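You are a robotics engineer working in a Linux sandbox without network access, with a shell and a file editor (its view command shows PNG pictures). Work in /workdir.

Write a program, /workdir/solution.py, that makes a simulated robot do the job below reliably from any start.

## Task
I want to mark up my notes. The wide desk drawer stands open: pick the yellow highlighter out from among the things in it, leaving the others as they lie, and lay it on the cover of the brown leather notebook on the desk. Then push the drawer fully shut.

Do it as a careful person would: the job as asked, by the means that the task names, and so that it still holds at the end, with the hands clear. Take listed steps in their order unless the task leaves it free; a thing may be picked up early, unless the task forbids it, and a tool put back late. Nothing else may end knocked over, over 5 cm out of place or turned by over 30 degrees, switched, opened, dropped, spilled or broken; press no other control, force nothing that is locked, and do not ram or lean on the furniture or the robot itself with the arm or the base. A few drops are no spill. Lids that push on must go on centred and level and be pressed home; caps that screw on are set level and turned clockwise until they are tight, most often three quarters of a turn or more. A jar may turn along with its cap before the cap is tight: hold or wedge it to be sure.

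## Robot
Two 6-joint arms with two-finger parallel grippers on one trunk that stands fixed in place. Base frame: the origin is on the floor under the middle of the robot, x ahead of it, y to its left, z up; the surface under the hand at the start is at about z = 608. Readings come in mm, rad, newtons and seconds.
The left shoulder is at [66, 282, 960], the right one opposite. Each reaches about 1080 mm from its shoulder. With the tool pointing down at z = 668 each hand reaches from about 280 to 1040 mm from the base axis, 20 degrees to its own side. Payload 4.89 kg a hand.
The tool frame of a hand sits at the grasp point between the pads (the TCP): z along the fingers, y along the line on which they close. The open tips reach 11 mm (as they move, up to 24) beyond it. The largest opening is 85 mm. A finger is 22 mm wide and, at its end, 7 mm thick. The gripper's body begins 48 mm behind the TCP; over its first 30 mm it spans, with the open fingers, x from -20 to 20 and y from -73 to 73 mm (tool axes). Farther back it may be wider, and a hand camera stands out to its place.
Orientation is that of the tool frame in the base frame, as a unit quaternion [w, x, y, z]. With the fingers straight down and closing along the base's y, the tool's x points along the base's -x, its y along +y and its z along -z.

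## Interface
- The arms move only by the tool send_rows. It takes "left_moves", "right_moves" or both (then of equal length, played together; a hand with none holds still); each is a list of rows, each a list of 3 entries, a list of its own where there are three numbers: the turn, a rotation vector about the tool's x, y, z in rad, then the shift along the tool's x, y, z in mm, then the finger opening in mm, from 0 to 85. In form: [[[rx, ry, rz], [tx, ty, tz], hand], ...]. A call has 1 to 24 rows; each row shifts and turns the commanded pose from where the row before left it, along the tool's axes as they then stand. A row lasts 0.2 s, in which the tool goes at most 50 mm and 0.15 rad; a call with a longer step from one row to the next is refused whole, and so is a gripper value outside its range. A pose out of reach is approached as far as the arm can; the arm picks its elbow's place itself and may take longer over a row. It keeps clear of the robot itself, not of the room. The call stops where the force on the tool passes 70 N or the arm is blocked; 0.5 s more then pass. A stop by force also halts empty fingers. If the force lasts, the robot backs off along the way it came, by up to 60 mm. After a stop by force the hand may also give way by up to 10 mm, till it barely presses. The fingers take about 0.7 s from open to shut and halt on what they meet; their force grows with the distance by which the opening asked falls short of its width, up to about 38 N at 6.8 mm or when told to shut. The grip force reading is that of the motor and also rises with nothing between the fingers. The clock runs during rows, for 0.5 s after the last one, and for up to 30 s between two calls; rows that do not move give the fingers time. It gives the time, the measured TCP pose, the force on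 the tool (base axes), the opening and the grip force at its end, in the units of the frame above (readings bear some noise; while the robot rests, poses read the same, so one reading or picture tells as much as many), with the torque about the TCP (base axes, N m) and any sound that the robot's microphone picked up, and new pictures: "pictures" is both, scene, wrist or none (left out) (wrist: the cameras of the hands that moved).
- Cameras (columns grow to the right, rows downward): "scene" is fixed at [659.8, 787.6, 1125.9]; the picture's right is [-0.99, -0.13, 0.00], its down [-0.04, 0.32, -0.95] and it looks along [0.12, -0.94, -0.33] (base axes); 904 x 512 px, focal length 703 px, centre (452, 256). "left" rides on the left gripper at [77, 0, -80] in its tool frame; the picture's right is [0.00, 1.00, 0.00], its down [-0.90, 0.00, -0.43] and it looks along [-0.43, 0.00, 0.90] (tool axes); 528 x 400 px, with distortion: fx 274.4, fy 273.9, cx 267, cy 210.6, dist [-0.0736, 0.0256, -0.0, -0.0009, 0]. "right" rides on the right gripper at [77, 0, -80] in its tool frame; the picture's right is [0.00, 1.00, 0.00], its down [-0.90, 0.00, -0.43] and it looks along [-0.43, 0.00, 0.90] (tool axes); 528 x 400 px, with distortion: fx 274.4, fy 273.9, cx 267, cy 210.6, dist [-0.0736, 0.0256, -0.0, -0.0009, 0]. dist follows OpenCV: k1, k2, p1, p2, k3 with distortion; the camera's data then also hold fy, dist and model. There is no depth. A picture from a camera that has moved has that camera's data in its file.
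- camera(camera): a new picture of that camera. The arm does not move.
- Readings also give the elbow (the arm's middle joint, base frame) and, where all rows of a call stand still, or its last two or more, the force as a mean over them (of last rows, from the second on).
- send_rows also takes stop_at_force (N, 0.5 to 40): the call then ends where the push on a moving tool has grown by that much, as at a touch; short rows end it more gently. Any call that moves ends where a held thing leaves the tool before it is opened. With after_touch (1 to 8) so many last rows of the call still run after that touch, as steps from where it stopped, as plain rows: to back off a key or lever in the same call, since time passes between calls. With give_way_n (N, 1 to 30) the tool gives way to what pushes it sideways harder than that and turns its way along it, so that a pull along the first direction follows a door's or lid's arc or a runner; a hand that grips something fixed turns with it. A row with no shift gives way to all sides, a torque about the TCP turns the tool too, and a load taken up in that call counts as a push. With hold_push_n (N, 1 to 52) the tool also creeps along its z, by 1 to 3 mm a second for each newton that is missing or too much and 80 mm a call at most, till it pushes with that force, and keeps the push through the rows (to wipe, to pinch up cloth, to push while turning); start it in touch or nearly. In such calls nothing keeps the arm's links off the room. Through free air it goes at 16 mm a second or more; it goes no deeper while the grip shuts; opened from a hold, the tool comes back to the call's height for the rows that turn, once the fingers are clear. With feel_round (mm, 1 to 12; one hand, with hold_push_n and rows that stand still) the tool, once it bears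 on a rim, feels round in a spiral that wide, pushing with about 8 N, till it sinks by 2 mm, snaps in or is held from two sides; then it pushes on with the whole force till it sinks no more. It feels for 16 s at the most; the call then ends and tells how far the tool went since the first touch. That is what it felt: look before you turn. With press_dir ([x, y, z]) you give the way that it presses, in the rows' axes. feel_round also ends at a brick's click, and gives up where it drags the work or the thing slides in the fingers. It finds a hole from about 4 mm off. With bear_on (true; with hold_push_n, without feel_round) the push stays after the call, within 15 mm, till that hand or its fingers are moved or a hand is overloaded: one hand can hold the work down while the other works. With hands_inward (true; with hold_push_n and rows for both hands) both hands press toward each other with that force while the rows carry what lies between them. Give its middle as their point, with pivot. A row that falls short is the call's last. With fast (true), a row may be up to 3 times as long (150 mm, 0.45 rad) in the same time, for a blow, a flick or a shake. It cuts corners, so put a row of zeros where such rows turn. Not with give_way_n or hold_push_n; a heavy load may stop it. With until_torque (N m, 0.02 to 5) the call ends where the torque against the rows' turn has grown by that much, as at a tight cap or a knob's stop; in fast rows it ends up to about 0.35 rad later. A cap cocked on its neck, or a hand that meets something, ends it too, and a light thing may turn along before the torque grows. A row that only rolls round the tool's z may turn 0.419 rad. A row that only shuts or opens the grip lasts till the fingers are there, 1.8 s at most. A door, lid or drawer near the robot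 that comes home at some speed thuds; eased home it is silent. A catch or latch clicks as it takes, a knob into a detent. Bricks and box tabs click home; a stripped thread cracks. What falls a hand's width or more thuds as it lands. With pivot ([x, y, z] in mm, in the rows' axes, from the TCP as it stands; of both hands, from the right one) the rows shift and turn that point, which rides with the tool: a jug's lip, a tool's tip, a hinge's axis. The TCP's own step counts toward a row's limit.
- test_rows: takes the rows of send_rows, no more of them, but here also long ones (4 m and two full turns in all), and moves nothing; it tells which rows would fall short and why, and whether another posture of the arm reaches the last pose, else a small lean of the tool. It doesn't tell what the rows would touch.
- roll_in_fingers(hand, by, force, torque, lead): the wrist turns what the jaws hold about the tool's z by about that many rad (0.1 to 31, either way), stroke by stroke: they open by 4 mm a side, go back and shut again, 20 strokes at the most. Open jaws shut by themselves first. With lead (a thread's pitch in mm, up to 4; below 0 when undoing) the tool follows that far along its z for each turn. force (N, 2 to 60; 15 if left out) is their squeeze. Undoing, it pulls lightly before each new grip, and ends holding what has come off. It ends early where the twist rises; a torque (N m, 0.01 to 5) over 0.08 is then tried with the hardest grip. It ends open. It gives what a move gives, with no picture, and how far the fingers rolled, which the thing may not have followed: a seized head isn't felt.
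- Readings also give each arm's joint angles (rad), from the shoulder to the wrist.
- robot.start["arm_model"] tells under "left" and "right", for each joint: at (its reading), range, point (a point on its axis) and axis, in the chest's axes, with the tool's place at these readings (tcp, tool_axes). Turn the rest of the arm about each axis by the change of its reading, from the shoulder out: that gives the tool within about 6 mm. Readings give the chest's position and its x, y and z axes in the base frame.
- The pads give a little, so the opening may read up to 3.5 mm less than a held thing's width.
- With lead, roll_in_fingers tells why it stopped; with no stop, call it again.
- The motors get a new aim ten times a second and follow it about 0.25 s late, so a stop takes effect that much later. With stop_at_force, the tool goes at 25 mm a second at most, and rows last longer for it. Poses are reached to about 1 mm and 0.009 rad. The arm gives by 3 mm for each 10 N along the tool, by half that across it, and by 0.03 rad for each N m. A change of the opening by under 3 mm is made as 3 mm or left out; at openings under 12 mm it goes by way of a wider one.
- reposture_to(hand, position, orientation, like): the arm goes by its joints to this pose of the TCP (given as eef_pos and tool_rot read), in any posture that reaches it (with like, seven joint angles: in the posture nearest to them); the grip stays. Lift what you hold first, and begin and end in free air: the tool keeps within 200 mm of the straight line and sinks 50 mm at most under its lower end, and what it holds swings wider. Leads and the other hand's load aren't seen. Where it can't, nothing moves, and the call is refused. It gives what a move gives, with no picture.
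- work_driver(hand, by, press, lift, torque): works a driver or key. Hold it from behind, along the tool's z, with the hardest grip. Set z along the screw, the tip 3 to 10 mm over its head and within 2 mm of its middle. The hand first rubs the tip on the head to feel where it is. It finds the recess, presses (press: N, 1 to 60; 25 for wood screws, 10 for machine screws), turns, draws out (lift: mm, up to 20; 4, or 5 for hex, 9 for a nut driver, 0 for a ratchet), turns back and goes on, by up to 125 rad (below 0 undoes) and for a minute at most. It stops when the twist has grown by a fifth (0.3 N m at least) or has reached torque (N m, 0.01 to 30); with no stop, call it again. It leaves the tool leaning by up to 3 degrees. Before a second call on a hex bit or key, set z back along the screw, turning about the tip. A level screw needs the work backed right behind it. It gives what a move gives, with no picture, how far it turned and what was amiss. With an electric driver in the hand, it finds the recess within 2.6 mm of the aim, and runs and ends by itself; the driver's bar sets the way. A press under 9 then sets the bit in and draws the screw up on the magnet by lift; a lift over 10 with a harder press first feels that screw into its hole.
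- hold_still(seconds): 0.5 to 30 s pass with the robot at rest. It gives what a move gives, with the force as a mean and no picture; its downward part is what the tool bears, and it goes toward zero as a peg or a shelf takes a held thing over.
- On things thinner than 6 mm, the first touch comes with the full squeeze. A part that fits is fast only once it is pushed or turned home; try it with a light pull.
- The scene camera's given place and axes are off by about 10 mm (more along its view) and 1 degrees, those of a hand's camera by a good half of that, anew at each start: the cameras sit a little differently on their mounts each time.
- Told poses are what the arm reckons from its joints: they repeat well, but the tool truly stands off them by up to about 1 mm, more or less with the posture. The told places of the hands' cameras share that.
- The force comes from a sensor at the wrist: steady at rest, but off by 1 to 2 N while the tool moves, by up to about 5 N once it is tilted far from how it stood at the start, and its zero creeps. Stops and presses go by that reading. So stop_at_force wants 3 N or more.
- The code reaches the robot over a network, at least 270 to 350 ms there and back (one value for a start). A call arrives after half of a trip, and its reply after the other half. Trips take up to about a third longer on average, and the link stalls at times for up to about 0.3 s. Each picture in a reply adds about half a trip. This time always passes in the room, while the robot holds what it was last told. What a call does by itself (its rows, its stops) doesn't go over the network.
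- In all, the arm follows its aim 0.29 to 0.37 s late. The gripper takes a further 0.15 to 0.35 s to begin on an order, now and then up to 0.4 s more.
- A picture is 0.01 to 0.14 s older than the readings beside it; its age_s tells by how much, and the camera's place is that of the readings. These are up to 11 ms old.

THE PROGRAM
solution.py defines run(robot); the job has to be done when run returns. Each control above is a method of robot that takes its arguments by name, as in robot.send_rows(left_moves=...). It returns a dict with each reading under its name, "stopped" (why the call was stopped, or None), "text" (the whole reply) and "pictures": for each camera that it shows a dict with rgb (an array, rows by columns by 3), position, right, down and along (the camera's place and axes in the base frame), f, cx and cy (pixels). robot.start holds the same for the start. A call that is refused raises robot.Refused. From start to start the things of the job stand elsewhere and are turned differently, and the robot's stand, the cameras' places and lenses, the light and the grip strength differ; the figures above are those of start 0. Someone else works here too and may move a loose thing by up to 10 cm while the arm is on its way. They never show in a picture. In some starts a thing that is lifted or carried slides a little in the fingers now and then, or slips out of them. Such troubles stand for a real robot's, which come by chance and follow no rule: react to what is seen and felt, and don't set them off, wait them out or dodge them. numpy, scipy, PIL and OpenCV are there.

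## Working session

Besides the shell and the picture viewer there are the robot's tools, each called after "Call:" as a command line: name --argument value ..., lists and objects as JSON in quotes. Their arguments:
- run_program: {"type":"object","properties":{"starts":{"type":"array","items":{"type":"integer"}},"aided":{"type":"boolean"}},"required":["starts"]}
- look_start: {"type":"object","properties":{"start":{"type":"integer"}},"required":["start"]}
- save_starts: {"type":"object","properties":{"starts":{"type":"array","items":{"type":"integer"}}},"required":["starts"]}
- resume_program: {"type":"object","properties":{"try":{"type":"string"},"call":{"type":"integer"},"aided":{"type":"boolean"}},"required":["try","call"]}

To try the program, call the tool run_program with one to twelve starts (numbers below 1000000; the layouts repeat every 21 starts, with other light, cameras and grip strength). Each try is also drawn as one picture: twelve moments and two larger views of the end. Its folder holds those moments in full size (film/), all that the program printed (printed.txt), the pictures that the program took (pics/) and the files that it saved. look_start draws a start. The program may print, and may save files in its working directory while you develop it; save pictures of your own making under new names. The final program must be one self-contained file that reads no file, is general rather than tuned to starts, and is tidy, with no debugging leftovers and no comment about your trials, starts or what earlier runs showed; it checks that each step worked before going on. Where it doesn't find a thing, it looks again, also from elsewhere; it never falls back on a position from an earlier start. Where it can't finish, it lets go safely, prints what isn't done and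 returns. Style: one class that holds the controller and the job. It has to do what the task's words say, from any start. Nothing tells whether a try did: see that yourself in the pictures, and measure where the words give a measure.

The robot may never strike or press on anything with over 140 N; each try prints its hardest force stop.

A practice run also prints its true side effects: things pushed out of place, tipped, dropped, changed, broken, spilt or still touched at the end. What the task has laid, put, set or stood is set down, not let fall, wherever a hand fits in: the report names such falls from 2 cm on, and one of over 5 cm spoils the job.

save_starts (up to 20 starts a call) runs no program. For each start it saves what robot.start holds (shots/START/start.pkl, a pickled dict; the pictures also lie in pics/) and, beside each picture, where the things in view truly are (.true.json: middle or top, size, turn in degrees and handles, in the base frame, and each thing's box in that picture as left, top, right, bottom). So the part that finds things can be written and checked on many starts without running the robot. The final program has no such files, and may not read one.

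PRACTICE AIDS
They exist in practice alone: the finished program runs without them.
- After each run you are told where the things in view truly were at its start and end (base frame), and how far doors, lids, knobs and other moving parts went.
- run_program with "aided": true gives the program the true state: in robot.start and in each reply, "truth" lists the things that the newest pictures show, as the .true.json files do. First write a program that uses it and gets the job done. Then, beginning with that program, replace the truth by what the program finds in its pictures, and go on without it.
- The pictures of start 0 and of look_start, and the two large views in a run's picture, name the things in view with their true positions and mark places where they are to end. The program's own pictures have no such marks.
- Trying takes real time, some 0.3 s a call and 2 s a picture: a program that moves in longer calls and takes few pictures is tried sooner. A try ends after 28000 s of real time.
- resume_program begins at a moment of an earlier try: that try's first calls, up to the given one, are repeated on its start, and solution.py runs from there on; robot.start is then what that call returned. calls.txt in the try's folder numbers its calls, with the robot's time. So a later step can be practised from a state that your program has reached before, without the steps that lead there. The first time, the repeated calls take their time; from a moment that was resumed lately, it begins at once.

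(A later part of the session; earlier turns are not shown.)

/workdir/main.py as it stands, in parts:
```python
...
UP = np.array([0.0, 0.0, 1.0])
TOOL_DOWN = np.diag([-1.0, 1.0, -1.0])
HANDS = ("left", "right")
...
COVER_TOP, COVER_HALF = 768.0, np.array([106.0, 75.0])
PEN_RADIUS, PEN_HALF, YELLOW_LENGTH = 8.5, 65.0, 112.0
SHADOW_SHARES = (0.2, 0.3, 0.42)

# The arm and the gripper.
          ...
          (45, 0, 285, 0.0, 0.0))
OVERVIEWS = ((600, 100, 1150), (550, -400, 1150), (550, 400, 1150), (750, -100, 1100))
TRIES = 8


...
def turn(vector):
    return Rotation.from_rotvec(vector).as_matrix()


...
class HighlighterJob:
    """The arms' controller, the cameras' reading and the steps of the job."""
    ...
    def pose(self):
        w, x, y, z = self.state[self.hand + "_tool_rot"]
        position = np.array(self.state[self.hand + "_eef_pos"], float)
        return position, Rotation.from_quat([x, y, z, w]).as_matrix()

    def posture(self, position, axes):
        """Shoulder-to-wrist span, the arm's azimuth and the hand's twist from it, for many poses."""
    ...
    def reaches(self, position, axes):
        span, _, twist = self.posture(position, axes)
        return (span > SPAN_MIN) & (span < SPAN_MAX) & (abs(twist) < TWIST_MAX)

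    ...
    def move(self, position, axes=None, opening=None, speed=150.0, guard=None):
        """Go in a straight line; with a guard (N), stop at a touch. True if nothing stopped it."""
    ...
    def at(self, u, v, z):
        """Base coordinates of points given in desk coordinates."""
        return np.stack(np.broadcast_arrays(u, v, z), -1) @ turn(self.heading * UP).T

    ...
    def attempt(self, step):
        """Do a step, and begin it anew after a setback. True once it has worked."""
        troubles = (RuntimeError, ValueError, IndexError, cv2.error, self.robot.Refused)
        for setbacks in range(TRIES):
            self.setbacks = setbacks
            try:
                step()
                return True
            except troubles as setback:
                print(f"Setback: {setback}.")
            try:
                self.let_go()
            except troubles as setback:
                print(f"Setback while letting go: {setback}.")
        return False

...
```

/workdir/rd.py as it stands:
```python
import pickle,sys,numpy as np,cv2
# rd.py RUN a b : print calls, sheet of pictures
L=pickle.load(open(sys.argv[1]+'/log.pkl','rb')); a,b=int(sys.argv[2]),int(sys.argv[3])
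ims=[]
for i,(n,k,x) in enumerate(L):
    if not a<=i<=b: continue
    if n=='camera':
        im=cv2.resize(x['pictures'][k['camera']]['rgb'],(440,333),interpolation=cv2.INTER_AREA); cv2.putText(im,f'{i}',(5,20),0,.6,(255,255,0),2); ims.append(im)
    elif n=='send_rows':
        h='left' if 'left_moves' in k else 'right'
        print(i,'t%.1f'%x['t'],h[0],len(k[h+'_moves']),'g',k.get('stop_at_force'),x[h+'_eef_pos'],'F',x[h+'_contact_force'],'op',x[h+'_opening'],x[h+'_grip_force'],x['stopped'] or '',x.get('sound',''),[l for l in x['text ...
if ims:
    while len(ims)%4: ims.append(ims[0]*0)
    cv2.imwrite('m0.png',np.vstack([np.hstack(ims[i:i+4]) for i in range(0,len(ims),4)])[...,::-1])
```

```bash
cd /workdir && python3 rd.py runs/016_start42 38 41 | cut -c1-110; python3 rd.py runs/016_start64 41 44 | cut -c1-110; echo; python3 rd.py runs/016_start53 25 47 | cut -c1-100
```

```text
38 t71.3 l 1 g None [808.8, -7.6, 636.9] F [0.6, -1.0, 0.1] op 26.0 0.1   
40 t73.6 l 1 g None [808.9, -7.6, 637.0] F [0.4, -0.9, 0.1] op 15.9 36.9   
41 t75.8 l 7 g None [809.1, -7.1, 720.0] F [0.3, -0.3, 0.2] op 0.0 29.3 stopped in row 7 (left hand): the held
41 t73.7 r 1 g None [602.9, -525.7, 634.2] F [0.4, -0.1, 0.4] op 25.9 0.1   
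43 t76.1 r 1 g None [602.9, -525.7, 634.4] F [0.2, -0.2, 0.1] op 16.8 34.5   
44 t77.9 r 7 g None [602.9, -525.8, 688.3] F [0.3, -0.2, -0.7] op 0.0 28.5 stopped in row 5 (right hand): the 

25 t30.3 l 5 g None [520.6, 515.0, 821.0] F [0.1, -0.3, -0.1] op 85.1 0.1   
28 t46.2 l 2 g None [517.9, 515.7, 829.8] F [0.0, -0.4, -0.6] op 25.5 0.1   
30 t52.4 l 24 g 5 [517.6, 514.9, 711.4] F [-0.1, -0.4, -0.2] op 25.5 0.0   
31 t53.5 l 1 g 5 [517.8, 514.9, 706.3] F [0.1, 0.0, -0.4] op 25.5 0.0   
33 t56.8 l 9 g 5 [519.7, 513.6, 670.7] F [-0.2, -0.3, -0.2] op 25.5 0.1   
35 t60.8 l 13 g 5 [520.1, 513.9, 642.1] F [-0.3, -0.1, 0.0] op 25.5 0.0   
36 t63.7 l 13 g 4 [519.3, 514.8, 634.5] F [-0.1, -0.2, 0.5] op 25.5 0.0 stopped in row 10 (left hand
37 t64.8 l 1 g None [519.4, 514.8, 635.6] F [0.0, 0.1, 0.0] op 25.5 0.0   
39 t67.0 l 1 g None [519.4, 514.9, 635.6] F [0.5, 0.0, 0.1] op 16.0 39.4   
40 t69.4 l 7 g None [519.7, 515.1, 720.8] F [-0.3, -0.2, -0.9] op 16.0 39.8   
41 t70.5 l 1 g None [519.8, 515.1, 720.7] F [-0.1, -0.3, -0.5] op 16.0 40.1   
42 t73.0 l 8 g None [518.1, 514.9, 829.1] F [0.4, -0.2, -0.6] op 16.0 39.5   
44 t77.0 l 12 g None [758.2, 514.9, 833.6] F [-0.9, 0.1, -0.5] op 16.0 39.0   
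47 t80.7 l 4 g None [833.8, 501.2, 833.2] F [-0.3, 0.3, -0.5] op 16.0 39.7   
```

View /workdir/m0.png

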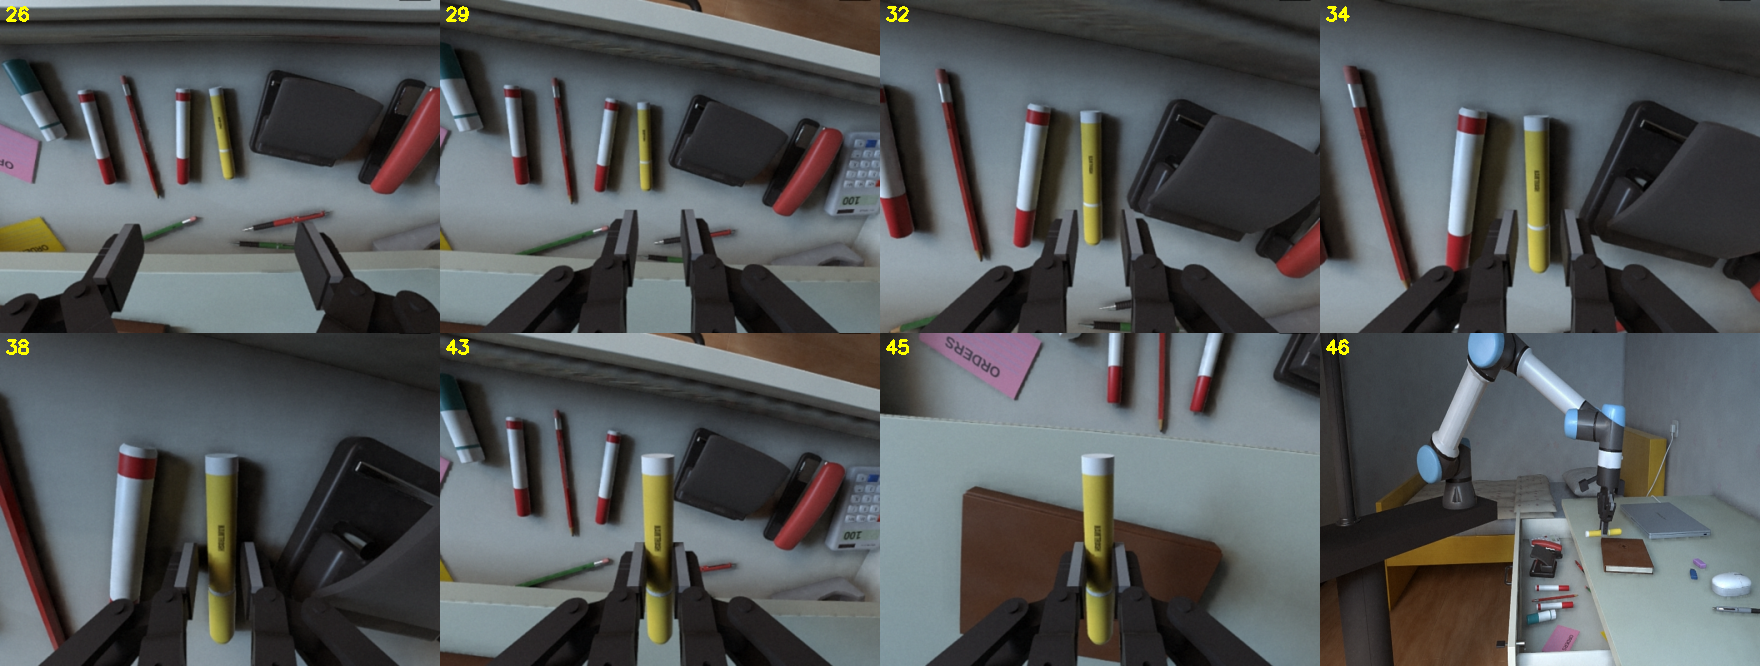

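```bash
cd /workdir && python3 - <<'EOF'
s=open('main.py').read()
s=s.replace("PEN_RADIUS, PEN_HALF, YELLOW_LENGTH = 8.5, 65.0, 112.0\nSHADOW_SHARES = (0.2, 0.3, 0.42)\n","PEN_RADIUS, PEN_HALF, YELLOW_LENGTH = 8.5, 65.0, 112.0\n")
s=s.replace('''OVERVIEWS = ((600, 100, 1150), (550, -400, 1150), (550, 400, 1150), (750, -100, 1100))
TRIES = 8
''','''# Places of the hand from which to look for the desk anew.
OVERVIEWS = ((600, 100, 1150), (550, -400, 1150), (550, 400, 1150), (750, -100, 1100))
# Ever stricter limits between a yellow thing and its tinted shadow.
SHADOW_SHARES = (0.2, 0.3, 0.42)
MOST_ATTEMPTS = 8
''').replace("range(TRIES)","range(MOST_ATTEMPTS)")
open('main.py','w').write(s)
EOF
cp main.py solution.py && python3 -c "import solution" && awk 'length>120' solution.py | wc -l && grep -n -i -E "open\(|pickle|truth|debug|trial|start [0-9]|print\(" solution.py; grep -c "^class " solution.py; wc -l solution.py; md5sum solution.py
```

```text
0
1020:                print(f"Setback: {setback}.")
1024:                print(f"Setback while letting go: {setback}.")
1029:            print("Not done: the highlighter is not on the notebook, and the drawer is still open.")
1031:            print("Not done: the highlighter is on the notebook, but the drawer is not shut.")
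1033:            print("Not done: the drawer is shut, but the highlighter is no longer on the notebook.")
1035:            print("Done: the highlighter lies on the notebook and the drawer is shut.")
1
1039 solution.py
2ce4c07d274724e37df4c21726e0c255  solution.py
```

Call:
run_program --starts '[12,13,14,15,16,17,18,19,20]'

```text
start 12: the program ran to its end; ended at 228 s after 131 calls; force stops 0; side effects: none; picture: runs/017_start12/film.png
truly, at the start (base frame, mm): highlighter middle [780.0, 0.0, 617.0], turned 9.0 degrees; leather notebook middle [978.0, 55.0, 758.0], turned -33.0 degrees; wide desk drawer middle [801.0, -30.0, 636.0], slid to 260.0 (shut 0.0, open 340.0); stapler arm middle [781.0, 230.0, 649.0], turned to -0.0 degrees (shut 0.0, open 9.0); calculator middle [780.0, 370.0, 618.0], turned -83.0 degrees; hole punch lever middle [750.0, 102.0, 666.0], turned to -0.0 degrees (shut 0.0, open 16.0); stapler middle [780.0, 230.0, 624.0], turned -9.0 degrees; hole punch middle [760.0, 100.0, 627.0], turned -102.0 degrees; wide desk drawer key middle [655.0, -464.0, 685.0], turned to -0.0 degrees (shut 0.0, open 90.0); tape dispenser middle [970.0, 340.0, 644.0], turned -70.0 degrees; notebook cover middle [980.0, 54.0, 767.0], turned to -0.0 degrees (shut 0.0, open 170.0); glue stick middle [733.0, -233.0, 620.0], turned -75.0 degrees
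truly, at the end (base frame, mm): highlighter middle [972.0, 55.0, 777.0], turned 10.0 degrees; leather notebook middle [978.0, 55.0, 758.0], turned -33.0 degrees; wide desk drawer middle [1061.0, -30.0, 636.0], slid to 0.0 (shut 0.0, open 340.0); notebook cover middle [980.0, 54.0, 767.0], turned to -0.0 degrees (shut 0.0, open 170.0); laptop lid middle [1271.0, 137.0, 765.0], turned to -0.0 degrees (shut 0.0, open 110.0)
truly, parts that move: wide desk drawer slides from 0 (shut) to 340 (open) mm: 260 at the start, -0 to 260 on the way, 0 at the end; stapler arm turns from 0 (shut) to 9 (open) degrees: -0 at the start, -0 to -0 on the way, -0 at the end; hole punch lever turns from 0 (shut) to 16 (open) degrees: -0 at the start, -0 to -0 on the way, -0 at the end; wide desk drawer key turns from 0 (shut) to 90 (open) degrees: -0 at the start, -0 to -0 on the way, -0 at the end; notebook cover turns from 0 (shut) to 170 (open) degrees: -0 at the start, -0 to -0 on the way, -0 at the end; laptop lid turns from 0 (shut) to 110 (open) degrees: -0 at the start, -0 to -0 on the way, -0 at the end
Setback: the highlighter slipped out on the way up.
Done: the highlighter lies on the notebook and the drawer is shut.

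start 13: the program ran to its end; ended at 210 s after 124 calls; force stops 0; side effects: none; picture: runs/017_start13/film.png
truly, at the start (base frame, mm): highlighter middle [780.0, 0.0, 617.0], turned 9.0 degrees; leather notebook middle [1015.0, 62.0, 758.0], turned 2.0 degrees; wide desk drawer middle [801.0, -30.0, 636.0], slid to 260.0 (shut 0.0, open 340.0); wide desk drawer key middle [655.0, -464.0, 685.0], turned to -0.0 degrees (shut 0.0, open 90.0); stapler arm middle [781.0, 230.0, 649.0], turned to -0.0 degrees (shut 0.0, open 9.0); hole punch lever middle [750.0, 102.0, 666.0], turned to -0.0 degrees (shut 0.0, open 16.0); calculator middle [780.0, 370.0, 618.0], turned -83.0 degrees; glue stick middle [733.0, -233.0, 620.0], turned -75.0 degrees; stapler middle [780.0, 230.0, 624.0], turned -9.0 degrees; index card middle [790.0, -330.0, 609.0], turned -118.0 degrees
truly, at the end (base frame, mm): highlighter middle [1005.0, 65.0, 777.0], turned -20.0 degrees; leather notebook middle [1015.0, 62.0, 758.0], turned 2.0 degrees; wide desk drawer middle [1061.0, -30.0, 636.0], slid to -0.0 (shut 0.0, open 340.0); notebook cover middle [1017.0, 62.0, 767.0], turned to -0.0 degrees (shut 0.0, open 170.0); laptop lid middle [1271.0, 137.0, 765.0], turned to -0.0 degrees (shut 0.0, open 110.0); laptop middle [1271.0, 137.0, 756.0], turned -87.0 degrees
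truly, parts that move: wide desk drawer slides from 0 (shut) to 340 (open) mm: 260 at the start, -0 to 260 on the way, -0 at the end; wide desk drawer key turns from 0 (shut) to 90 (open) degrees: -0 at the start, -0 to -0 on the way, -0 at the end; stapler arm turns from 0 (shut) to 9 (open) degrees: -0 at the start, -0 to -0 on the way, -0 at the end; hole punch lever turns from 0 (shut) to 16 (open) degrees: -0 at the start, -0 to -0 on the way, -0 at the end; notebook cover turns from 0 (shut) to 170 (open) degrees: -0 at the start, -0 to -0 on the way, -0 at the end; laptop lid turns from 0 (shut) to 110 (open) degrees: -0 at the start, -0 to -0 on the way, -0 at the end
Setback: the highlighter has moved.
Done: the highlighter lies on the notebook and the drawer is shut.

start 14: the program ran to its end; ended at 155 s after 89 calls; force stops 0; side effects: none; picture: runs/017_start14/film.png
truly, at the start (base frame, mm): highlighter middle [516.0, -516.0, 617.0], turned -36.0 degrees; leather notebook middle [767.0, -539.0, 758.0], turned 59.0 degrees; wide desk drawer middle [510.0, -552.0, 636.0], slid to 260.0 (shut 0.0, open 340.0); glue stick middle [319.0, -647.0, 620.0], turned -120.0 degrees; marker pen middle [398.0, -634.0, 616.0], turned 48.0 degrees
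truly, at the end (base frame, mm): highlighter middle [827.0, -518.0, 777.0], turned -30.0 degrees; leather notebook middle [829.0, -522.0, 758.0], turned 59.0 degrees; wide desk drawer middle [694.0, -735.0, 636.0], slid to -0.0 (shut 0.0, open 340.0); notebook cover middle [830.0, -521.0, 767.0], turned to -0.0 degrees (shut 0.0, open 170.0); hole punch lever middle [751.0, -606.0, 666.0], turned to -0.0 degrees (shut 0.0, open 16.0); stapler arm middle [864.0, -538.0, 649.0], turned to -0.0 degrees (shut 0.0, open 9.0); stapler middle [863.0, -537.0, 624.0], turned -54.0 degrees; hole punch middle [757.0, -615.0, 627.0], turned -147.0 degrees; laptop lid middle [961.0, -766.0, 765.0], turned to -0.0 degrees (shut 0.0, open 110.0); laptop middle [961.0, -766.0, 756.0], turned -132.0 degrees; calculator middle [962.0, -438.0, 618.0], turned -128.0 degrees
truly, parts that move: wide desk drawer slides from 0 (shut) to 340 (open) mm: 260 at the start, -0 to 260 on the way, -0 at the end; notebook cover turns from 0 (shut) to 170 (open) degrees: -0 at the start, -0 to -0 on the way, -0 at the end; hole punch lever turns from 0 (shut) to 16 (open) degrees: -0 at the start, -0 to -0 on the way, -0 at the end; stapler arm turns from 0 (shut) to 9 (open) degrees: -0 at the start, -0 to -0 on the way, -0 at the end; laptop lid turns from 0 (shut) to 110 (open) degrees: -0 at the start, -0 to -0 on the way, -0 at the end
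Done: the highlighter lies on the notebook and the drawer is shut.

start 15: the program ran to its end; ended at 313 s after 174 calls; force stops 0; side effects: none; picture: runs/017_start15/film.png
truly, at the start (base frame, mm): highlighter middle [797.0, -11.0, 616.0], turned -88.0 degrees; leather notebook middle [945.0, -205.0, 758.0], turned 174.0 degrees; wide desk drawer middle [751.0, -80.0, 636.0], slid to 260.0 (shut 0.0, open 340.0); hole punch lever middle [700.0, 52.0, 666.0], turned to -0.0 degrees (shut 0.0, open 16.0); stapler arm middle [731.0, 180.0, 649.0], turned to -0.0 degrees (shut 0.0, open 9.0); glue stick middle [683.0, -283.0, 620.0], turned -75.0 degrees; wide desk drawer key middle [605.0, -514.0, 685.0], turned to -0.0 degrees (shut 0.0, open 90.0); marker pen middle [730.0, -217.0, 616.0], turned 93.0 degrees; stapler middle [730.0, 180.0, 624.0], turned -9.0 degrees; pencil middle [740.0, -160.0, 612.0], turned 8.0 degrees
truly, at the end (base frame, mm): highlighter middle [944.0, -199.0, 777.0], turned -140.0 degrees; leather notebook middle [945.0, -205.0, 758.0], turned 174.0 degrees; wide desk drawer middle [1011.0, -80.0, 636.0], slid to -0.0 (shut 0.0, open 340.0); notebook cover middle [943.0, -205.0, 767.0], turned to -0.0 degrees (shut 0.0, open 170.0); glue stick middle [943.0, -283.0, 621.0], turned -75.0 degrees; memory stick middle [1145.0, -364.0, 754.0], turned -20.0 degrees; marker pen middle [990.0, -217.0, 617.0], turned 93.0 degrees; pencil middle [1000.0, -160.0, 612.0], turned 8.0 degrees; eraser middle [1193.0, -306.0, 755.0], turned -82.0 degrees; marker pen middle [990.0, -103.0, 617.0], turned 86.0 degrees; marker cap middle [1039.0, -215.0, 617.0], turned 93.0 degrees; marker cap middle [1039.0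, -106.0, 617.0], turned 86.0 degrees; hole punch lever middle [960.0, 52.0, 666.0], turned to -0.0 degrees (shut 0.0, open 16.0); index card middle [1000.0, -380.0, 609.0], turned -118.0 degrees; wide desk drawer key middle [865.0, -514.0, 685.0], turned to -0.0 degrees (shut 0.0, open 90.0)
truly, parts that move: wide desk drawer slides from 0 (shut) to 340 (open) mm: 260 at the start, -0 to 331.9 on the way, -0 at the end; hole punch lever turns from 0 (shut) to 16 (open) degrees: -0 at the start, -0 to -0 on the way, -0 at the end; stapler arm turns from 0 (shut) to 9 (open) degrees: -0 at the start, -0 to -0 on the way, -0 at the end; wide desk drawer key turns from 0 (shut) to 90 (open) degrees: -0 at the start, -0 to -0 on the way, -0 at the end; notebook cover turns from 0 (shut) to 170 (open) degrees: -0 at the start, -0 to -0 on the way, -0 at the end
Setback: the cover was not felt.
Done: the highlighter lies on the notebook and the drawer is shut.

start 16: the program ran to its end; ended at 157 s after 86 calls; force stops 0; side effects: none; picture: runs/017_start16/film.png
truly, at the start (base frame, mm): highlighter middle [780.0, 0.0, 617.0], turned 9.0 degrees; leather notebook middle [985.0, 107.0, 758.0], turned -24.0 degrees; wide desk drawer middle [801.0, -30.0, 636.0], slid to 260.0 (shut 0.0, open 340.0); hole punch lever middle [750.0, 102.0, 666.0], turned to -0.0 degrees (shut 0.0, open 16.0); stapler arm middle [781.0, 230.0, 649.0], turned to -0.0 degrees (shut 0.0, open 9.0); hole punch middle [760.0, 100.0, 627.0], turned -102.0 degrees; stapler middle [780.0, 230.0, 624.0], turned -9.0 degrees; wide desk drawer key middle [655.0, -464.0, 685.0], turned to -0.0 degrees (shut 0.0, open 90.0); calculator middle [780.0, 370.0,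 618.0], turned -83.0 degrees; glue stick middle [733.0, -233.0, 620.0], turned -75.0 degrees; notebook cover middle [987.0, 106.0, 767.0], turned to -0.0 degrees (shut 0.0, open 170.0)
truly, at the end (base frame, mm): highlighter middle [981.0, 105.0, 777.0], turned 20.0 degrees; leather notebook middle [985.0, 107.0, 758.0], turned -24.0 degrees; wide desk drawer middle [1061.0, -30.0, 636.0], slid to -0.0 (shut 0.0, open 340.0); notebook cover middle [987.0, 106.0, 767.0], turned to -0.0 degrees (shut 0.0, open 170.0); laptop lid middle [1271.0, 137.0, 765.0], turned to -0.0 degrees (shut 0.0, open 110.0); laptop middle [1271.0, 137.0, 756.0], turned -87.0 degrees
truly, parts that move: wide desk drawer slides from 0 (shut) to 340 (open) mm: 260 at the start, -0 to 260 on the way, -0 at the end; hole punch lever turns from 0 (shut) to 16 (open) degrees: -0 at the start, -0 to -0 on the way, -0 at the end; stapler arm turns from 0 (shut) to 9 (open) degrees: -0 at the start, -0 to -0 on the way, -0 at the end; wide desk drawer key turns from 0 (shut) to 90 (open) degrees: -0 at the start, -0 to -0 on the way, -0 at the end; notebook cover turns from 0 (shut) to 170 (open) degrees: -0 at the start, -0 to -0 on the way, -0 at the end; laptop lid turns from 0 (shut) to 110 (open) degrees: -0 at the start, -0 to -0 on the way, -0 at the end
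Done: the highlighter lies on the notebook and the drawer is shut.

start 17: the program ran to its end; ended at 210 s after 120 calls; force stops 0; side effects: none; picture: runs/017_start17/film.png
truly, at the start (base frame, mm): highlighter middle [680.0, 0.0, 617.0], turned 9.0 degrees; leather notebook middle [887.0, 163.0, 758.0], turned -111.0 degrees; wide desk drawer middle [701.0, -30.0, 636.0], slid to 260.0 (shut 0.0, open 340.0); notebook cover middle [887.0, 161.0, 767.0], turned to -0.0 degrees (shut 0.0, open 170.0); stapler arm middle [681.0, 230.0, 649.0], turned to -0.0 degrees (shut 0.0, open 9.0); hole punch lever middle [650.0, 102.0, 666.0], turned to -0.0 degrees (shut 0.0, open 16.0); stapler middle [680.0, 230.0, 624.0], turned -9.0 degrees; calculator middle [680.0, 370.0, 618.0], turned -83.0 degrees; hole punch middle [660.0, 100.0, 627.0], turned -102.0 degrees; tape dispenser middle [870.0, 340.0, 644.0], turned -70.0 degrees; glue stick middle [633.0, -233.0, 620.0], turned -75.0 degrees; pen middle [820.0, 100.0, 613.0], turned -76.0 degrees
truly, at the end (base frame, mm): highlighter middle [884.0, 161.0, 777.0], turned 20.0 degrees; leather notebook middle [887.0, 163.0, 758.0], turned -111.0 degrees; wide desk drawer middle [961.0, -30.0, 636.0], slid to -0.0 (shut 0.0, open 340.0); notebook cover middle [887.0, 161.0, 767.0], turned to -0.0 degrees (shut 0.0, open 170.0); laptop lid middle [1171.0, 137.0, 765.0], turned to -0.0 degrees (shut 0.0, open 110.0); laptop middle [1171.0, 137.0, 756.0], turned -87.0 degrees
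truly, parts that move: wide desk drawer slides from 0 (shut) to 340 (open) mm: 260 at the start, -0 to 260 on the way, -0 at the end; notebook cover turns from 0 (shut) to 170 (open) degrees: -0 at the start, -0 to -0 on the way, -0 at the end; stapler arm turns from 0 (shut) to 9 (open) degrees: -0 at the start, -0 to -0 on the way, -0 at the end; hole punch lever turns from 0 (shut) to 16 (open) degrees: -0 at the start, -0 to -0 on the way, -0 at the end; wide desk drawer key turns from 0 (shut) to 90 (open) degrees: -0 at the start, -0 to -0 on the way, -0 at the end; laptop lid turns from 0 (shut) to 110 (open) degrees: -0 at the start, -0 to -0 on the way, -0 at the end
Setback: the highlighter has moved.
Done: the highlighter lies on the notebook and the drawer is shut.

start 18: the program ran to its end; ended at 265 s after 142 calls; force stops 0; side effects: none; picture: runs/017_start18/film.png
truly, at the start (base frame, mm): highlighter middle [780.0, 0.0, 617.0], turned 9.0 degrees; leather notebook middle [951.0, -83.0, 758.0], turned 177.0 degrees; wide desk drawer middle [801.0, -30.0, 636.0], slid to 260.0 (shut 0.0, open 340.0); hole punch lever middle [750.0, 102.0, 666.0], turned to -0.0 degrees (shut 0.0, open 16.0); stapler arm middle [781.0, 230.0, 649.0], turned to -0.0 degrees (shut 0.0, open 9.0); wide desk drawer key middle [655.0, -464.0, 685.0], turned to -0.0 degrees (shut 0.0, open 90.0); stapler middle [780.0, 230.0, 624.0], turned -9.0 degrees; hole punch middle [760.0, 100.0, 627.0], turned -102.0 degrees
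truly, at the end (base frame, mm): highlighter middle [945.0, -78.0, 777.0], turned -140.0 degrees; leather notebook middle [951.0, -83.0, 758.0], turned 177.0 degrees; wide desk drawer middle [1061.0, -30.0, 636.0], slid to -0.0 (shut 0.0, open 340.0); notebook cover middle [949.0, -83.0, 767.0], turned to -0.0 degrees (shut 0.0, open 170.0); hole punch lever middle [1010.0, 102.0, 666.0], turned to -0.0 degrees (shut 0.0, open 16.0); marker pen middle [1040.0, -53.0, 617.0], turned 86.0 degrees; marker pen middle [1040.0, -167.0, 617.0], turned 93.0 degrees; glue stick middle [993.0, -233.0, 621.0], turned -75.0 degrees; pencil middle [1050.0, -110.0, 612.0], turned 8.0 degrees; marker cap middle [1089.0, -56.0, 617.0], turned 86.0 degrees; marker cap middle [1089.0, -165.0, 617.0], turned 93.0 degrees; hole punch middle [1020.0, 100.0, 627.0], turned -102.0 degrees
truly, parts that move: wide desk drawer slides from 0 (shut) to 340 (open) mm: 260 at the start, -0 to 260 on the way, -0 at the end; hole punch lever turns from 0 (shut) to 16 (open) degrees: -0 at the start, -0 to -0 on the way, -0 at the end; stapler arm turns from 0 (shut) to 9 (open) degrees: -0 at the start, -0 to -0 on the way, -0 at the end; wide desk drawer key turns from 0 (shut) to 90 (open) degrees: -0 at the start, -0 to -0 on the way, -0 at the end; notebook cover turns from 0 (shut) to 170 (open) degrees: -0 at the start, -0 to -0 on the way, -0 at the end
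Setback: the cover was not felt.
Done: the highlighter lies on the notebook and the drawer is shut.

start 19: the program ran to its end; ended at 159 s after 88 calls; force stops 0; side effects: none; picture: runs/017_start19/film.png
truly, at the start (base frame, mm): highlighter middle [780.0, 0.0, 617.0], turned 9.0 degrees; leather notebook middle [961.0, 112.0, 758.0], turned 154.0 degrees; wide desk drawer middle [801.0, -30.0, 636.0], slid to 260.0 (shut 0.0, open 340.0); stapler arm middle [781.0, 230.0, 649.0], turned to -0.0 degrees (shut 0.0, open 9.0); wide desk drawer key middle [655.0, -464.0, 685.0], turned to -0.0 degrees (shut 0.0, open 90.0); hole punch lever middle [750.0, 102.0, 666.0], turned to -0.0 degrees (shut 0.0, open 16.0); glue stick middle [733.0, -233.0, 620.0], turned -75.0 degrees; calculator middle [780.0, 370.0, 618.0], turned -83.0 degrees; stapler middle [780.0, 230.0, 624.0], turned -9.0 degrees; marker pen middle [780.0, -167.0, 616.0], turned 93.0 degrees; hole punch middle [760.0, 100.0, 627.0], turned -102.0 degrees; index card middle [790.0, -330.0, 609.0], turned -118.0 degrees; notebook cover middle [959.0, 113.0, 767.0], turned to -0.0 degrees (shut 0.0, open 170.0); pencil middle [790.0, -110.0, 612.0], turned 8.0 degrees; marker cap middle [829.0, -165.0, 616.0], turned 93.0 degrees; marker pen middle [780.0, -53.0, 616.0], turned 86.0 degrees
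truly, at the end (base frame, mm): highlighter middle [954.0, 110.0, 777.0], turned 20.0 degrees; leather notebook middle [961.0, 112.0, 758.0], turned 154.0 degrees; wide desk drawer middle [1061.0, -30.0, 636.0], slid to -0.0 (shut 0.0, open 340.0); notebook cover middle [959.0, 113.0, 767.0], turned to -0.0 degrees (shut 0.0, open 170.0); laptop lid middle [1271.0, 137.0, 765.0], turned to -0.0 degrees (shut 0.0, open 110.0)
truly, parts that move: wide desk drawer slides from 0 (shut) to 340 (open) mm: 260 at the start, -0 to 260 on the way, -0 at the end; stapler arm turns from 0 (shut) to 9 (open) degrees: -0 at the start, -0 to -0 on the way, -0 at the end; wide desk drawer key turns from 0 (shut) to 90 (open) degrees: -0 at the start, -0 to -0 on the way, -0 at the end; hole punch lever turns from 0 (shut) to 16 (open) degrees: -0 at the start, -0 to -0 on the way, -0 at the end; notebook cover turns from 0 (shut) to 170 (open) degrees: -0 at the start, -0 to -0 on the way, -0 at the end; laptop lid turns from 0 (shut) to 110 (open) degrees: -0 at the start, -0 to -0 on the way, -0 at the end
Done: the highlighter lies on the notebook and the drawer is shut.

start 20: the program ran to its end; ended at 365 s after 354 calls; force stops 0; side effects: none; picture: runs/017_start20/film.png
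truly, at the start (base frame, mm): highlighter middle [680.0, 0.0, 617.0], turned 9.0 degrees; leather notebook middle [935.0, -147.0, 758.0], turned -172.0 degrees; wide desk drawer middle [701.0, -30.0, 636.0], slid to 260.0 (shut 0.0, open 340.0); stapler arm middle [681.0, 230.0, 649.0], turned to -0.0 degrees (shut 0.0, open 9.0); hole punch lever middle [650.0, 102.0, 666.0], turned to -0.0 degrees (shut 0.0, open 16.0); stapler middle [680.0, 230.0, 624.0], turned -9.0 degrees; hole punch middle [660.0, 100.0, 627.0], turned -102.0 degrees; calculator middle [680.0, 370.0, 618.0], turned -83.0 degrees; tape dispenser middle [870.0, 340.0, 644.0], turned -70.0 degrees; pen middle [820.0, 100.0, 613.0], turned -76.0 degrees; pen middle [870.0, 80.0, 613.0], turned -95.0 degrees; wide desk drawer key middle [555.0, -464.0, 685.0], turned to -0.0 degrees (shut 0.0, open 90.0); glue stick middle [633.0, -233.0, 620.0], turned -75.0 degrees; marker pen middle [680.0, -167.0, 616.0], turned 93.0 degrees
truly, at the end (base frame, mm): highlighter middle [932.0, -142.0, 777.0], turned -130.0 degrees; leather notebook middle [935.0, -147.0, 758.0], turned -172.0 degrees; wide desk drawer middle [628.0, -30.0, 636.0], slid to 332.7 (shut 0.0, open 340.0); wide desk drawer key middle [482.0, -464.0, 685.0], turned to -0.0 degrees (shut 0.0, open 90.0)
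truly, parts that move: wide desk drawer slides from 0 (shut) to 340 (open) mm: 260 at the start, 260 to 332.7 on the way, 332.7 at the end; stapler arm turns from 0 (shut) to 9 (open) degrees: -0 at the start, -0 to -0 on the way, -0 at the end; hole punch lever turns from 0 (shut) to 16 (open) degrees: -0 at the start, -0 to -0 on the way, -0 at the end; wide desk drawer key turns from 0 (shut) to 90 (open) degrees: -0 at the start, -0 to -0 on the way, -0 at the end; notebook cover turns from 0 (shut) to 170 (open) degrees: -0 at the start, -0 to -0 on the way, -0 at the end; left mouse button slides from 0 (shut) to 1 (open) mm: -0 at the start, -0 to -0 on the way, -0 at the end
Setback: the highlighter has moved.
Setback: the drawer's front is out of reach.
Setback: the drawer's front is out of reach.
Setback: the drawer's front is out of reach.
Setback: the drawer's front is out of reach.
Setback: the drawer's front is out of reach.
Setback: the drawer's front is out of reach.
Setback: the drawer's front is out of reach.
Setback: the drawer's front is out of reach.
Not done: the highlighter is on the notebook, but the drawer is not shut.
```

```bash
cd /workdir; ls runs/017_start18/pics | grep png | tr '\n' ' '; echo; sed -n 38,62p runs/017_start18/calls.txt | tr '\n' ';'; echo; sed -n 68,92p runs/017_start15/calls.txt | tr '\n' ';'; echo; cat runs/017_start18/pics/$(ls runs/017_start18/pics | grep json | tail -1) | head -c 600; echo; awk '{print $4}' runs/017_start20/calls.txt | uniq -c | tail -12
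```

```text
000_left.png 000_right.png 000_scene.png 006_right.png 010_right.png 013_right.png 017_right.png 020_right.png 024_right.png 027_right.png 031_right.png 035_right.png 039_right.png 041_right.png 047_right.png 053_right.png 056_right.png 075_right.png 078_right.png 082_right.png 085_right.png 089_right.png 092_right.png 096_right.png 099_right.png 102_right.png 106_right.png 110_right.png 112_right.png 117_right.png 123_right.png 126_right.png 134_right.png 137_right.png 168_right.png 172_right.png 
38 64.3 s camera;39 66.2 s send_rows;40 68.7 s send_rows;41 69.8 s send_rows;42 72.4 s send_rows;43 72.8 s camera;44 78.3 s send_rows;45 78.7 s camera;46 81.7 s send_rows;47 83.4 s send_rows;48 86.8 s send_rows;49 88.2 s send_rows;50 93.6 s send_rows;51 99.1 s send_rows;52 100.3 s send_rows;53 106.1 s send_rows;54 109.6 s send_rows;55 110.9 s send_rows;56 114.3 s send_rows;57 114.6 s test_rows;58 116.8 s send_rows;59 117.1 s camera;60 117.6 s test_rows;61 120.1 s send_rows;62 120.5 s camera;
68 116.7 s send_rows;69 117.0 s camera;70 118.8 s send_rows;71 121.1 s send_rows;72 122.3 s send_rows;73 124.8 s send_rows;74 125.1 s camera;75 129.3 s send_rows;76 129.7 s camera;77 132.7 s send_rows;78 134.6 s send_rows;79 137.9 s send_rows;80 139.3 s send_rows;81 143.3 s send_rows;82 148.8 s send_rows;83 150.0 s send_rows;84 155.7 s send_rows;85 159.0 s send_rows;86 160.5 s send_rows;87 163.9 s send_rows;88 164.3 s test_rows;89 168.0 s send_rows;90 168.3 s camera;91 168.9 s test_rows;92 172.1 s send_rows;
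{"position": [791.4, -91.7, 1064.4], "right": [0.0008, 0.9993, 0.0355], "down": [0.8608, -0.0188, 0.5087], "along": [0.509, 0.0302, -0.8603], "f": 274.4, "cx": 267.0, "cy": 210.6, "fy": 273.9, "dist": [-0.0736, 0.0256, -0.0, -0.0009, 0], "model": "radial", "age_s": 0.034}
      2 send_rows
     13 test_rows
      1 send_rows
      1 camera
     12 test_rows
      3 send_rows
     13 test_rows
      1 send_rows
      1 camera
     12 test_rows
      2 send_rows
     12 test_rows
```

View /workdir/runs/017_start20/film.png

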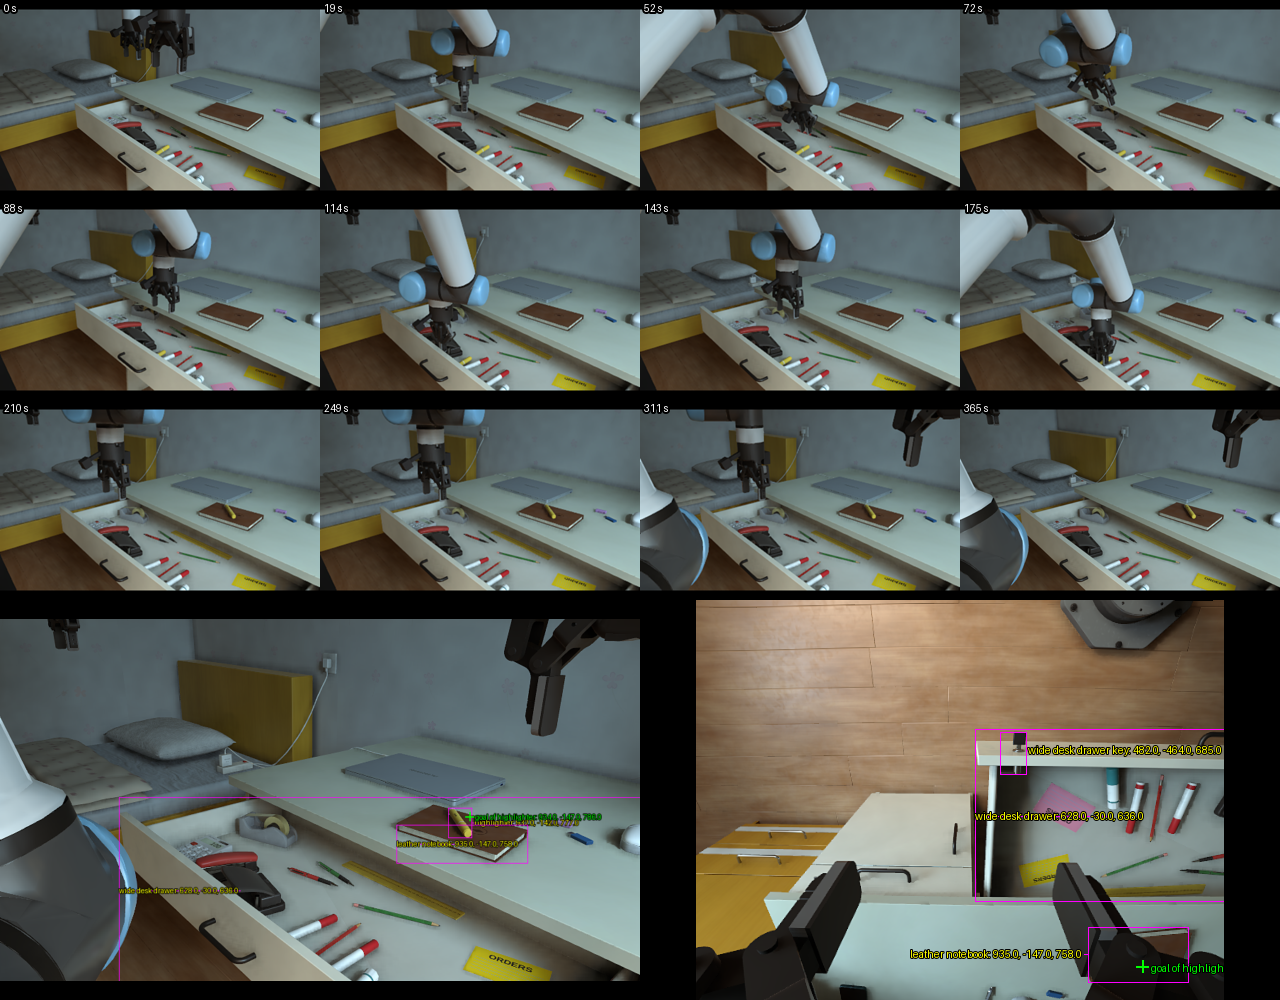

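```bash
cd /workdir && grep -n "test_rows" runs/017_start20/calls.txt | awk -F'[: ]' '{n=$2; if(n==p+1)c++; else c=1; p=n; if(c==6){print n-5; exit}}'; ls runs/017_start15/pics | grep png | tr '\n' ' '; cat > probe.py <<'EOF'


def run(robot):
    j=HighlighterJob.__new__(HighlighterJob); j.robot=robot; j.state=robot.start
    j.shoulder={'left':np.array([66,282,960.]),'right':np.array([66,-282,960.])}; j.opening={h:85 for h in HANDS}
    j.heading=0; j.front=485; j.edge=780; j.middle=-30
    j.hand=min(HANDS,key=lambda h:j.state[h+'_eef_pos'][2]); print(j.hand,j.pose()[0])
    shown=0
    for tilt in (0.2,0.4,0.55,0.7,0.85,0.96):
        out=''
        for aside in range(-300,301,100):
            axes=turn(-tilt*j.at(0,1,0))@TOOL_DOWN
            touch=j.at(j.front-18,j.middle+aside,688)-axes@[-10,0,24]
            path=touch+np.array([[-30,0,140],[-30,0,0],[200,0,0]])
            poses=[(p,axes) for p in path]
            rows=[row for a,b in zip((j.pose(),*poses),poses) for row in j.rows(a,b,200,0.6)]
            t=robot.test_rows(**{j.hand+'_moves':rows})['text']
            out+=' %s%d/%.0f'%('x' if 'fall short' in t else 'o',j.reaches(path,axes).all(),j.posture(path,axes)[0].min())
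            if 'fall short' in t and aside==0 and shown<2: shown+=1; print(t[:330])
        print(tilt,out)
EOF
cat main.py probe.py > solution.py; python3 -c "
import cv2,numpy as np,glob
f=['runs/017_start18/pics/%s_right.png'%n for n in ('053','056','123','126')]
g=sorted(glob.glob('runs/017_start15/pics/*right.png')); print(len(g))
cv2.imwrite('m0.png',np.hstack([cv2.resize(cv2.imread(x),(400,303)) for x in f]))"
```

```text
123
000_left.png 000_right.png 000_scene.png 006_right.png 010_right.png 013_right.png 017_right.png 020_right.png 024_right.png 027_right.png 031_right.png 045_right.png 048_right.png 052_right.png 055_right.png 059_right.png 062_right.png 066_right.png 070_right.png 074_right.png 078_right.png 080_right.png 085_right.png 091_right.png 094_right.png 112_right.png 115_right.png 119_right.png 122_right.png 125_right.png 129_right.png 132_right.png 135_right.png 139_right.png 143_right.png 147_right.png 149_right.png 154_right.png 159_right.png 162_right.png 169_right.png 173_right.png 204_right.png 207_right.png 42
```

View /workdir/m0.png

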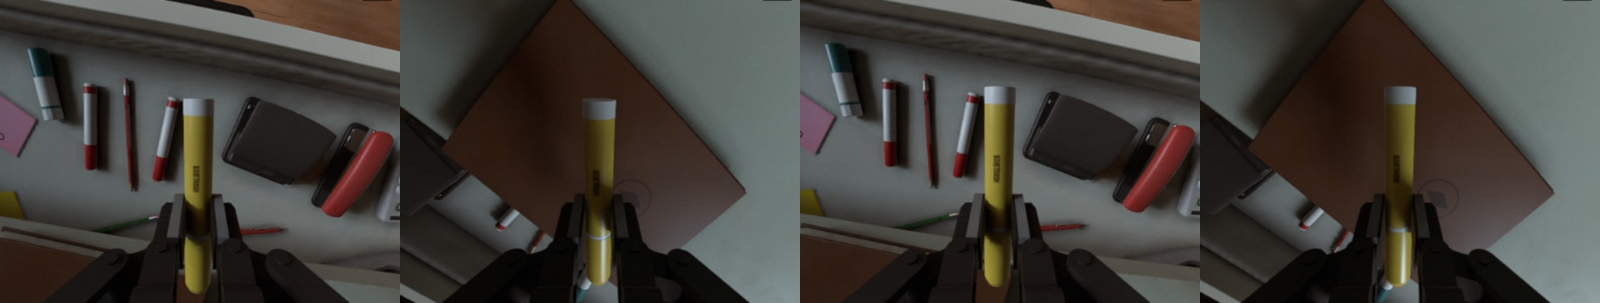

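Call:
resume_program --try "017_start20" --call 122 --aided true

```text
start 20: the program ran to its end; ended at 226 s after 42 calls; force stops 0; side effects: none; picture: runs/018_start20/film.png
truly, at the start (base frame, mm): highlighter middle [680.0, 0.0, 617.0], turned 9.0 degrees; leather notebook middle [935.0, -147.0, 758.0], turned -172.0 degrees; wide desk drawer middle [701.0, -30.0, 636.0], slid to 260.0 (shut 0.0, open 340.0); stapler arm middle [681.0, 230.0, 649.0], turned to -0.0 degrees (shut 0.0, open 9.0); hole punch lever middle [650.0, 102.0, 666.0], turned to -0.0 degrees (shut 0.0, open 16.0); stapler middle [680.0, 230.0, 624.0], turned -9.0 degrees; hole punch middle [660.0, 100.0, 627.0], turned -102.0 degrees; calculator middle [680.0, 370.0, 618.0], turned -83.0 degrees; tape dispenser middle [870.0, 340.0, 644.0], turned -70.0 degrees; pen middle [820.0, 100.0, 613.0], turned -76.0 degrees; pen middle [870.0, 80.0, 613.0], turned -95.0 degrees; wide desk drawer key middle [555.0, -464.0, 685.0], turned to -0.0 degrees (shut 0.0, open 90.0); glue stick middle [633.0, -233.0, 620.0], turned -75.0 degrees; marker pen middle [680.0, -167.0, 616.0], turned 93.0 degrees
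truly, at the end (base frame, mm): highlighter middle [932.0, -142.0, 777.0], turned -130.0 degrees; leather notebook middle [935.0, -147.0, 758.0], turned -172.0 degrees; wide desk drawer middle [628.0, -30.0, 636.0], slid to 332.7 (shut 0.0, open 340.0); hole punch lever middle [577.0, 102.0, 666.0], turned to -0.0 degrees (shut 0.0, open 16.0); marker pen middle [607.0, -53.0, 616.0], turned 86.0 degrees; hole punch middle [587.0, 100.0, 627.0], turned -102.0 degrees; pencil middle [617.0, -110.0, 612.0], turned 8.0 degrees; marker pen middle [607.0, -167.0, 617.0], turned 93.0 degrees; marker cap middle [656.0, -56.0, 616.0], turned 86.0 degrees; glue stick middle [560.0, -233.0, 620.0], turned -75.0 degrees; marker cap middle [656.0, -165.0, 617.0], turned 93.0 degrees; stapler arm middle [609.0, 230.0, 649.0], turned to -0.0 degrees (shut 0.0, open 9.0); stapler middle [607.0, 230.0, 624.0], turned -9.0 degrees; pen middle [747.0, 100.0, 613.0], turned -76.0 degrees; pencil middle [777.0, -120.0, 612.0], turned -65.0 degrees
truly, parts that move: wide desk drawer slides from 0 (shut) to 340 (open) mm: 260 at the start, 260 to 332.7 on the way, 332.7 at the end; stapler arm turns from 0 (shut) to 9 (open) degrees: -0 at the start, -0 to -0 on the way, -0 at the end; hole punch lever turns from 0 (shut) to 16 (open) degrees: -0 at the start, -0 to -0 on the way, -0 at the end; wide desk drawer key turns from 0 (shut) to 90 (open) degrees: -0 at the start, -0 to -0 on the way, -0 at the end; notebook cover turns from 0 (shut) to 170 (open) degrees: -0 at the start, -0 to -0 on the way, -0 at the end; left mouse button slides from 0 (shut) to 1 (open) mm: -0 at the start, -0 to -0 on the way, -0 at the end
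right [471.9 -30.2 922.3]
0.2  o0/186 o0/187 o1/221 o1/279 o1/351 o1/433 o1/519
0.4  o0/144 o0/150 o0/189 o1/251 o1/327 o1/411 o1/501
0.55  x0/106 o0/107 o0/154 o1/225 o1/308 o1/397 o1/489
right hand would fall short: row 3 (row 3: the arm would meet the robot's body; short by 16.0 mm and 0.0 rad; another posture of the arm reaches the last pose)
0.7  x0/60 x0/67 x0/128 x0/207 o1/293 o1/384 x1/478
right hand would fall short: row 3, 4, 5 (row 3: the arm would meet the robot's body; short by 64.0 mm and 0.0 rad; another posture of the arm reaches the last pose)
0.85  x0/16 x0/49 x0/120 x0/201 x1/288 x1/379 x1/474
0.96  x0/24 x0/63 x0/127 x0/206 x1/292 x1/382 x1/475
```

```bash
cd /workdir && cat > probe2.py <<'EOF'


def run(robot):
    j=HighlighterJob.__new__(HighlighterJob); j.robot=robot; j.state=robot.start
    j.shoulder={'left':np.array([66,282,960.]),'right':np.array([66,-282,960.])}; j.opening={h:0 for h in HANDS}
    j.hand='right'
    def say(w): s=j.state; print(w,s['right_eef_pos'],s['right_contact_force'],s['right_moment'],s['right_opening'],(s['stopped'] or '')[:60])
    say('hover'); p,a=j.pose(); p=p-38*UP; print('tool z',a[:,2].round(2))
    j.move(p+6*UP,a,speed=25,guard=12); say('+6')
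    j.move(p-8*UP,a,speed=6,guard=5); say('g5')
    j.move(p-8*UP,a,speed=6,guard=15); say('g15')
    j.move(p+8*UP,a,speed=20); say('up')
    for k in range(8): j.move(p+(6-2*k)*UP,a); say('z%d'%(6-2*k))
    j.move(p+8*UP,a,speed=20)
EOF
cat main.py probe2.py > solution.py
```

```text
(no output)
```

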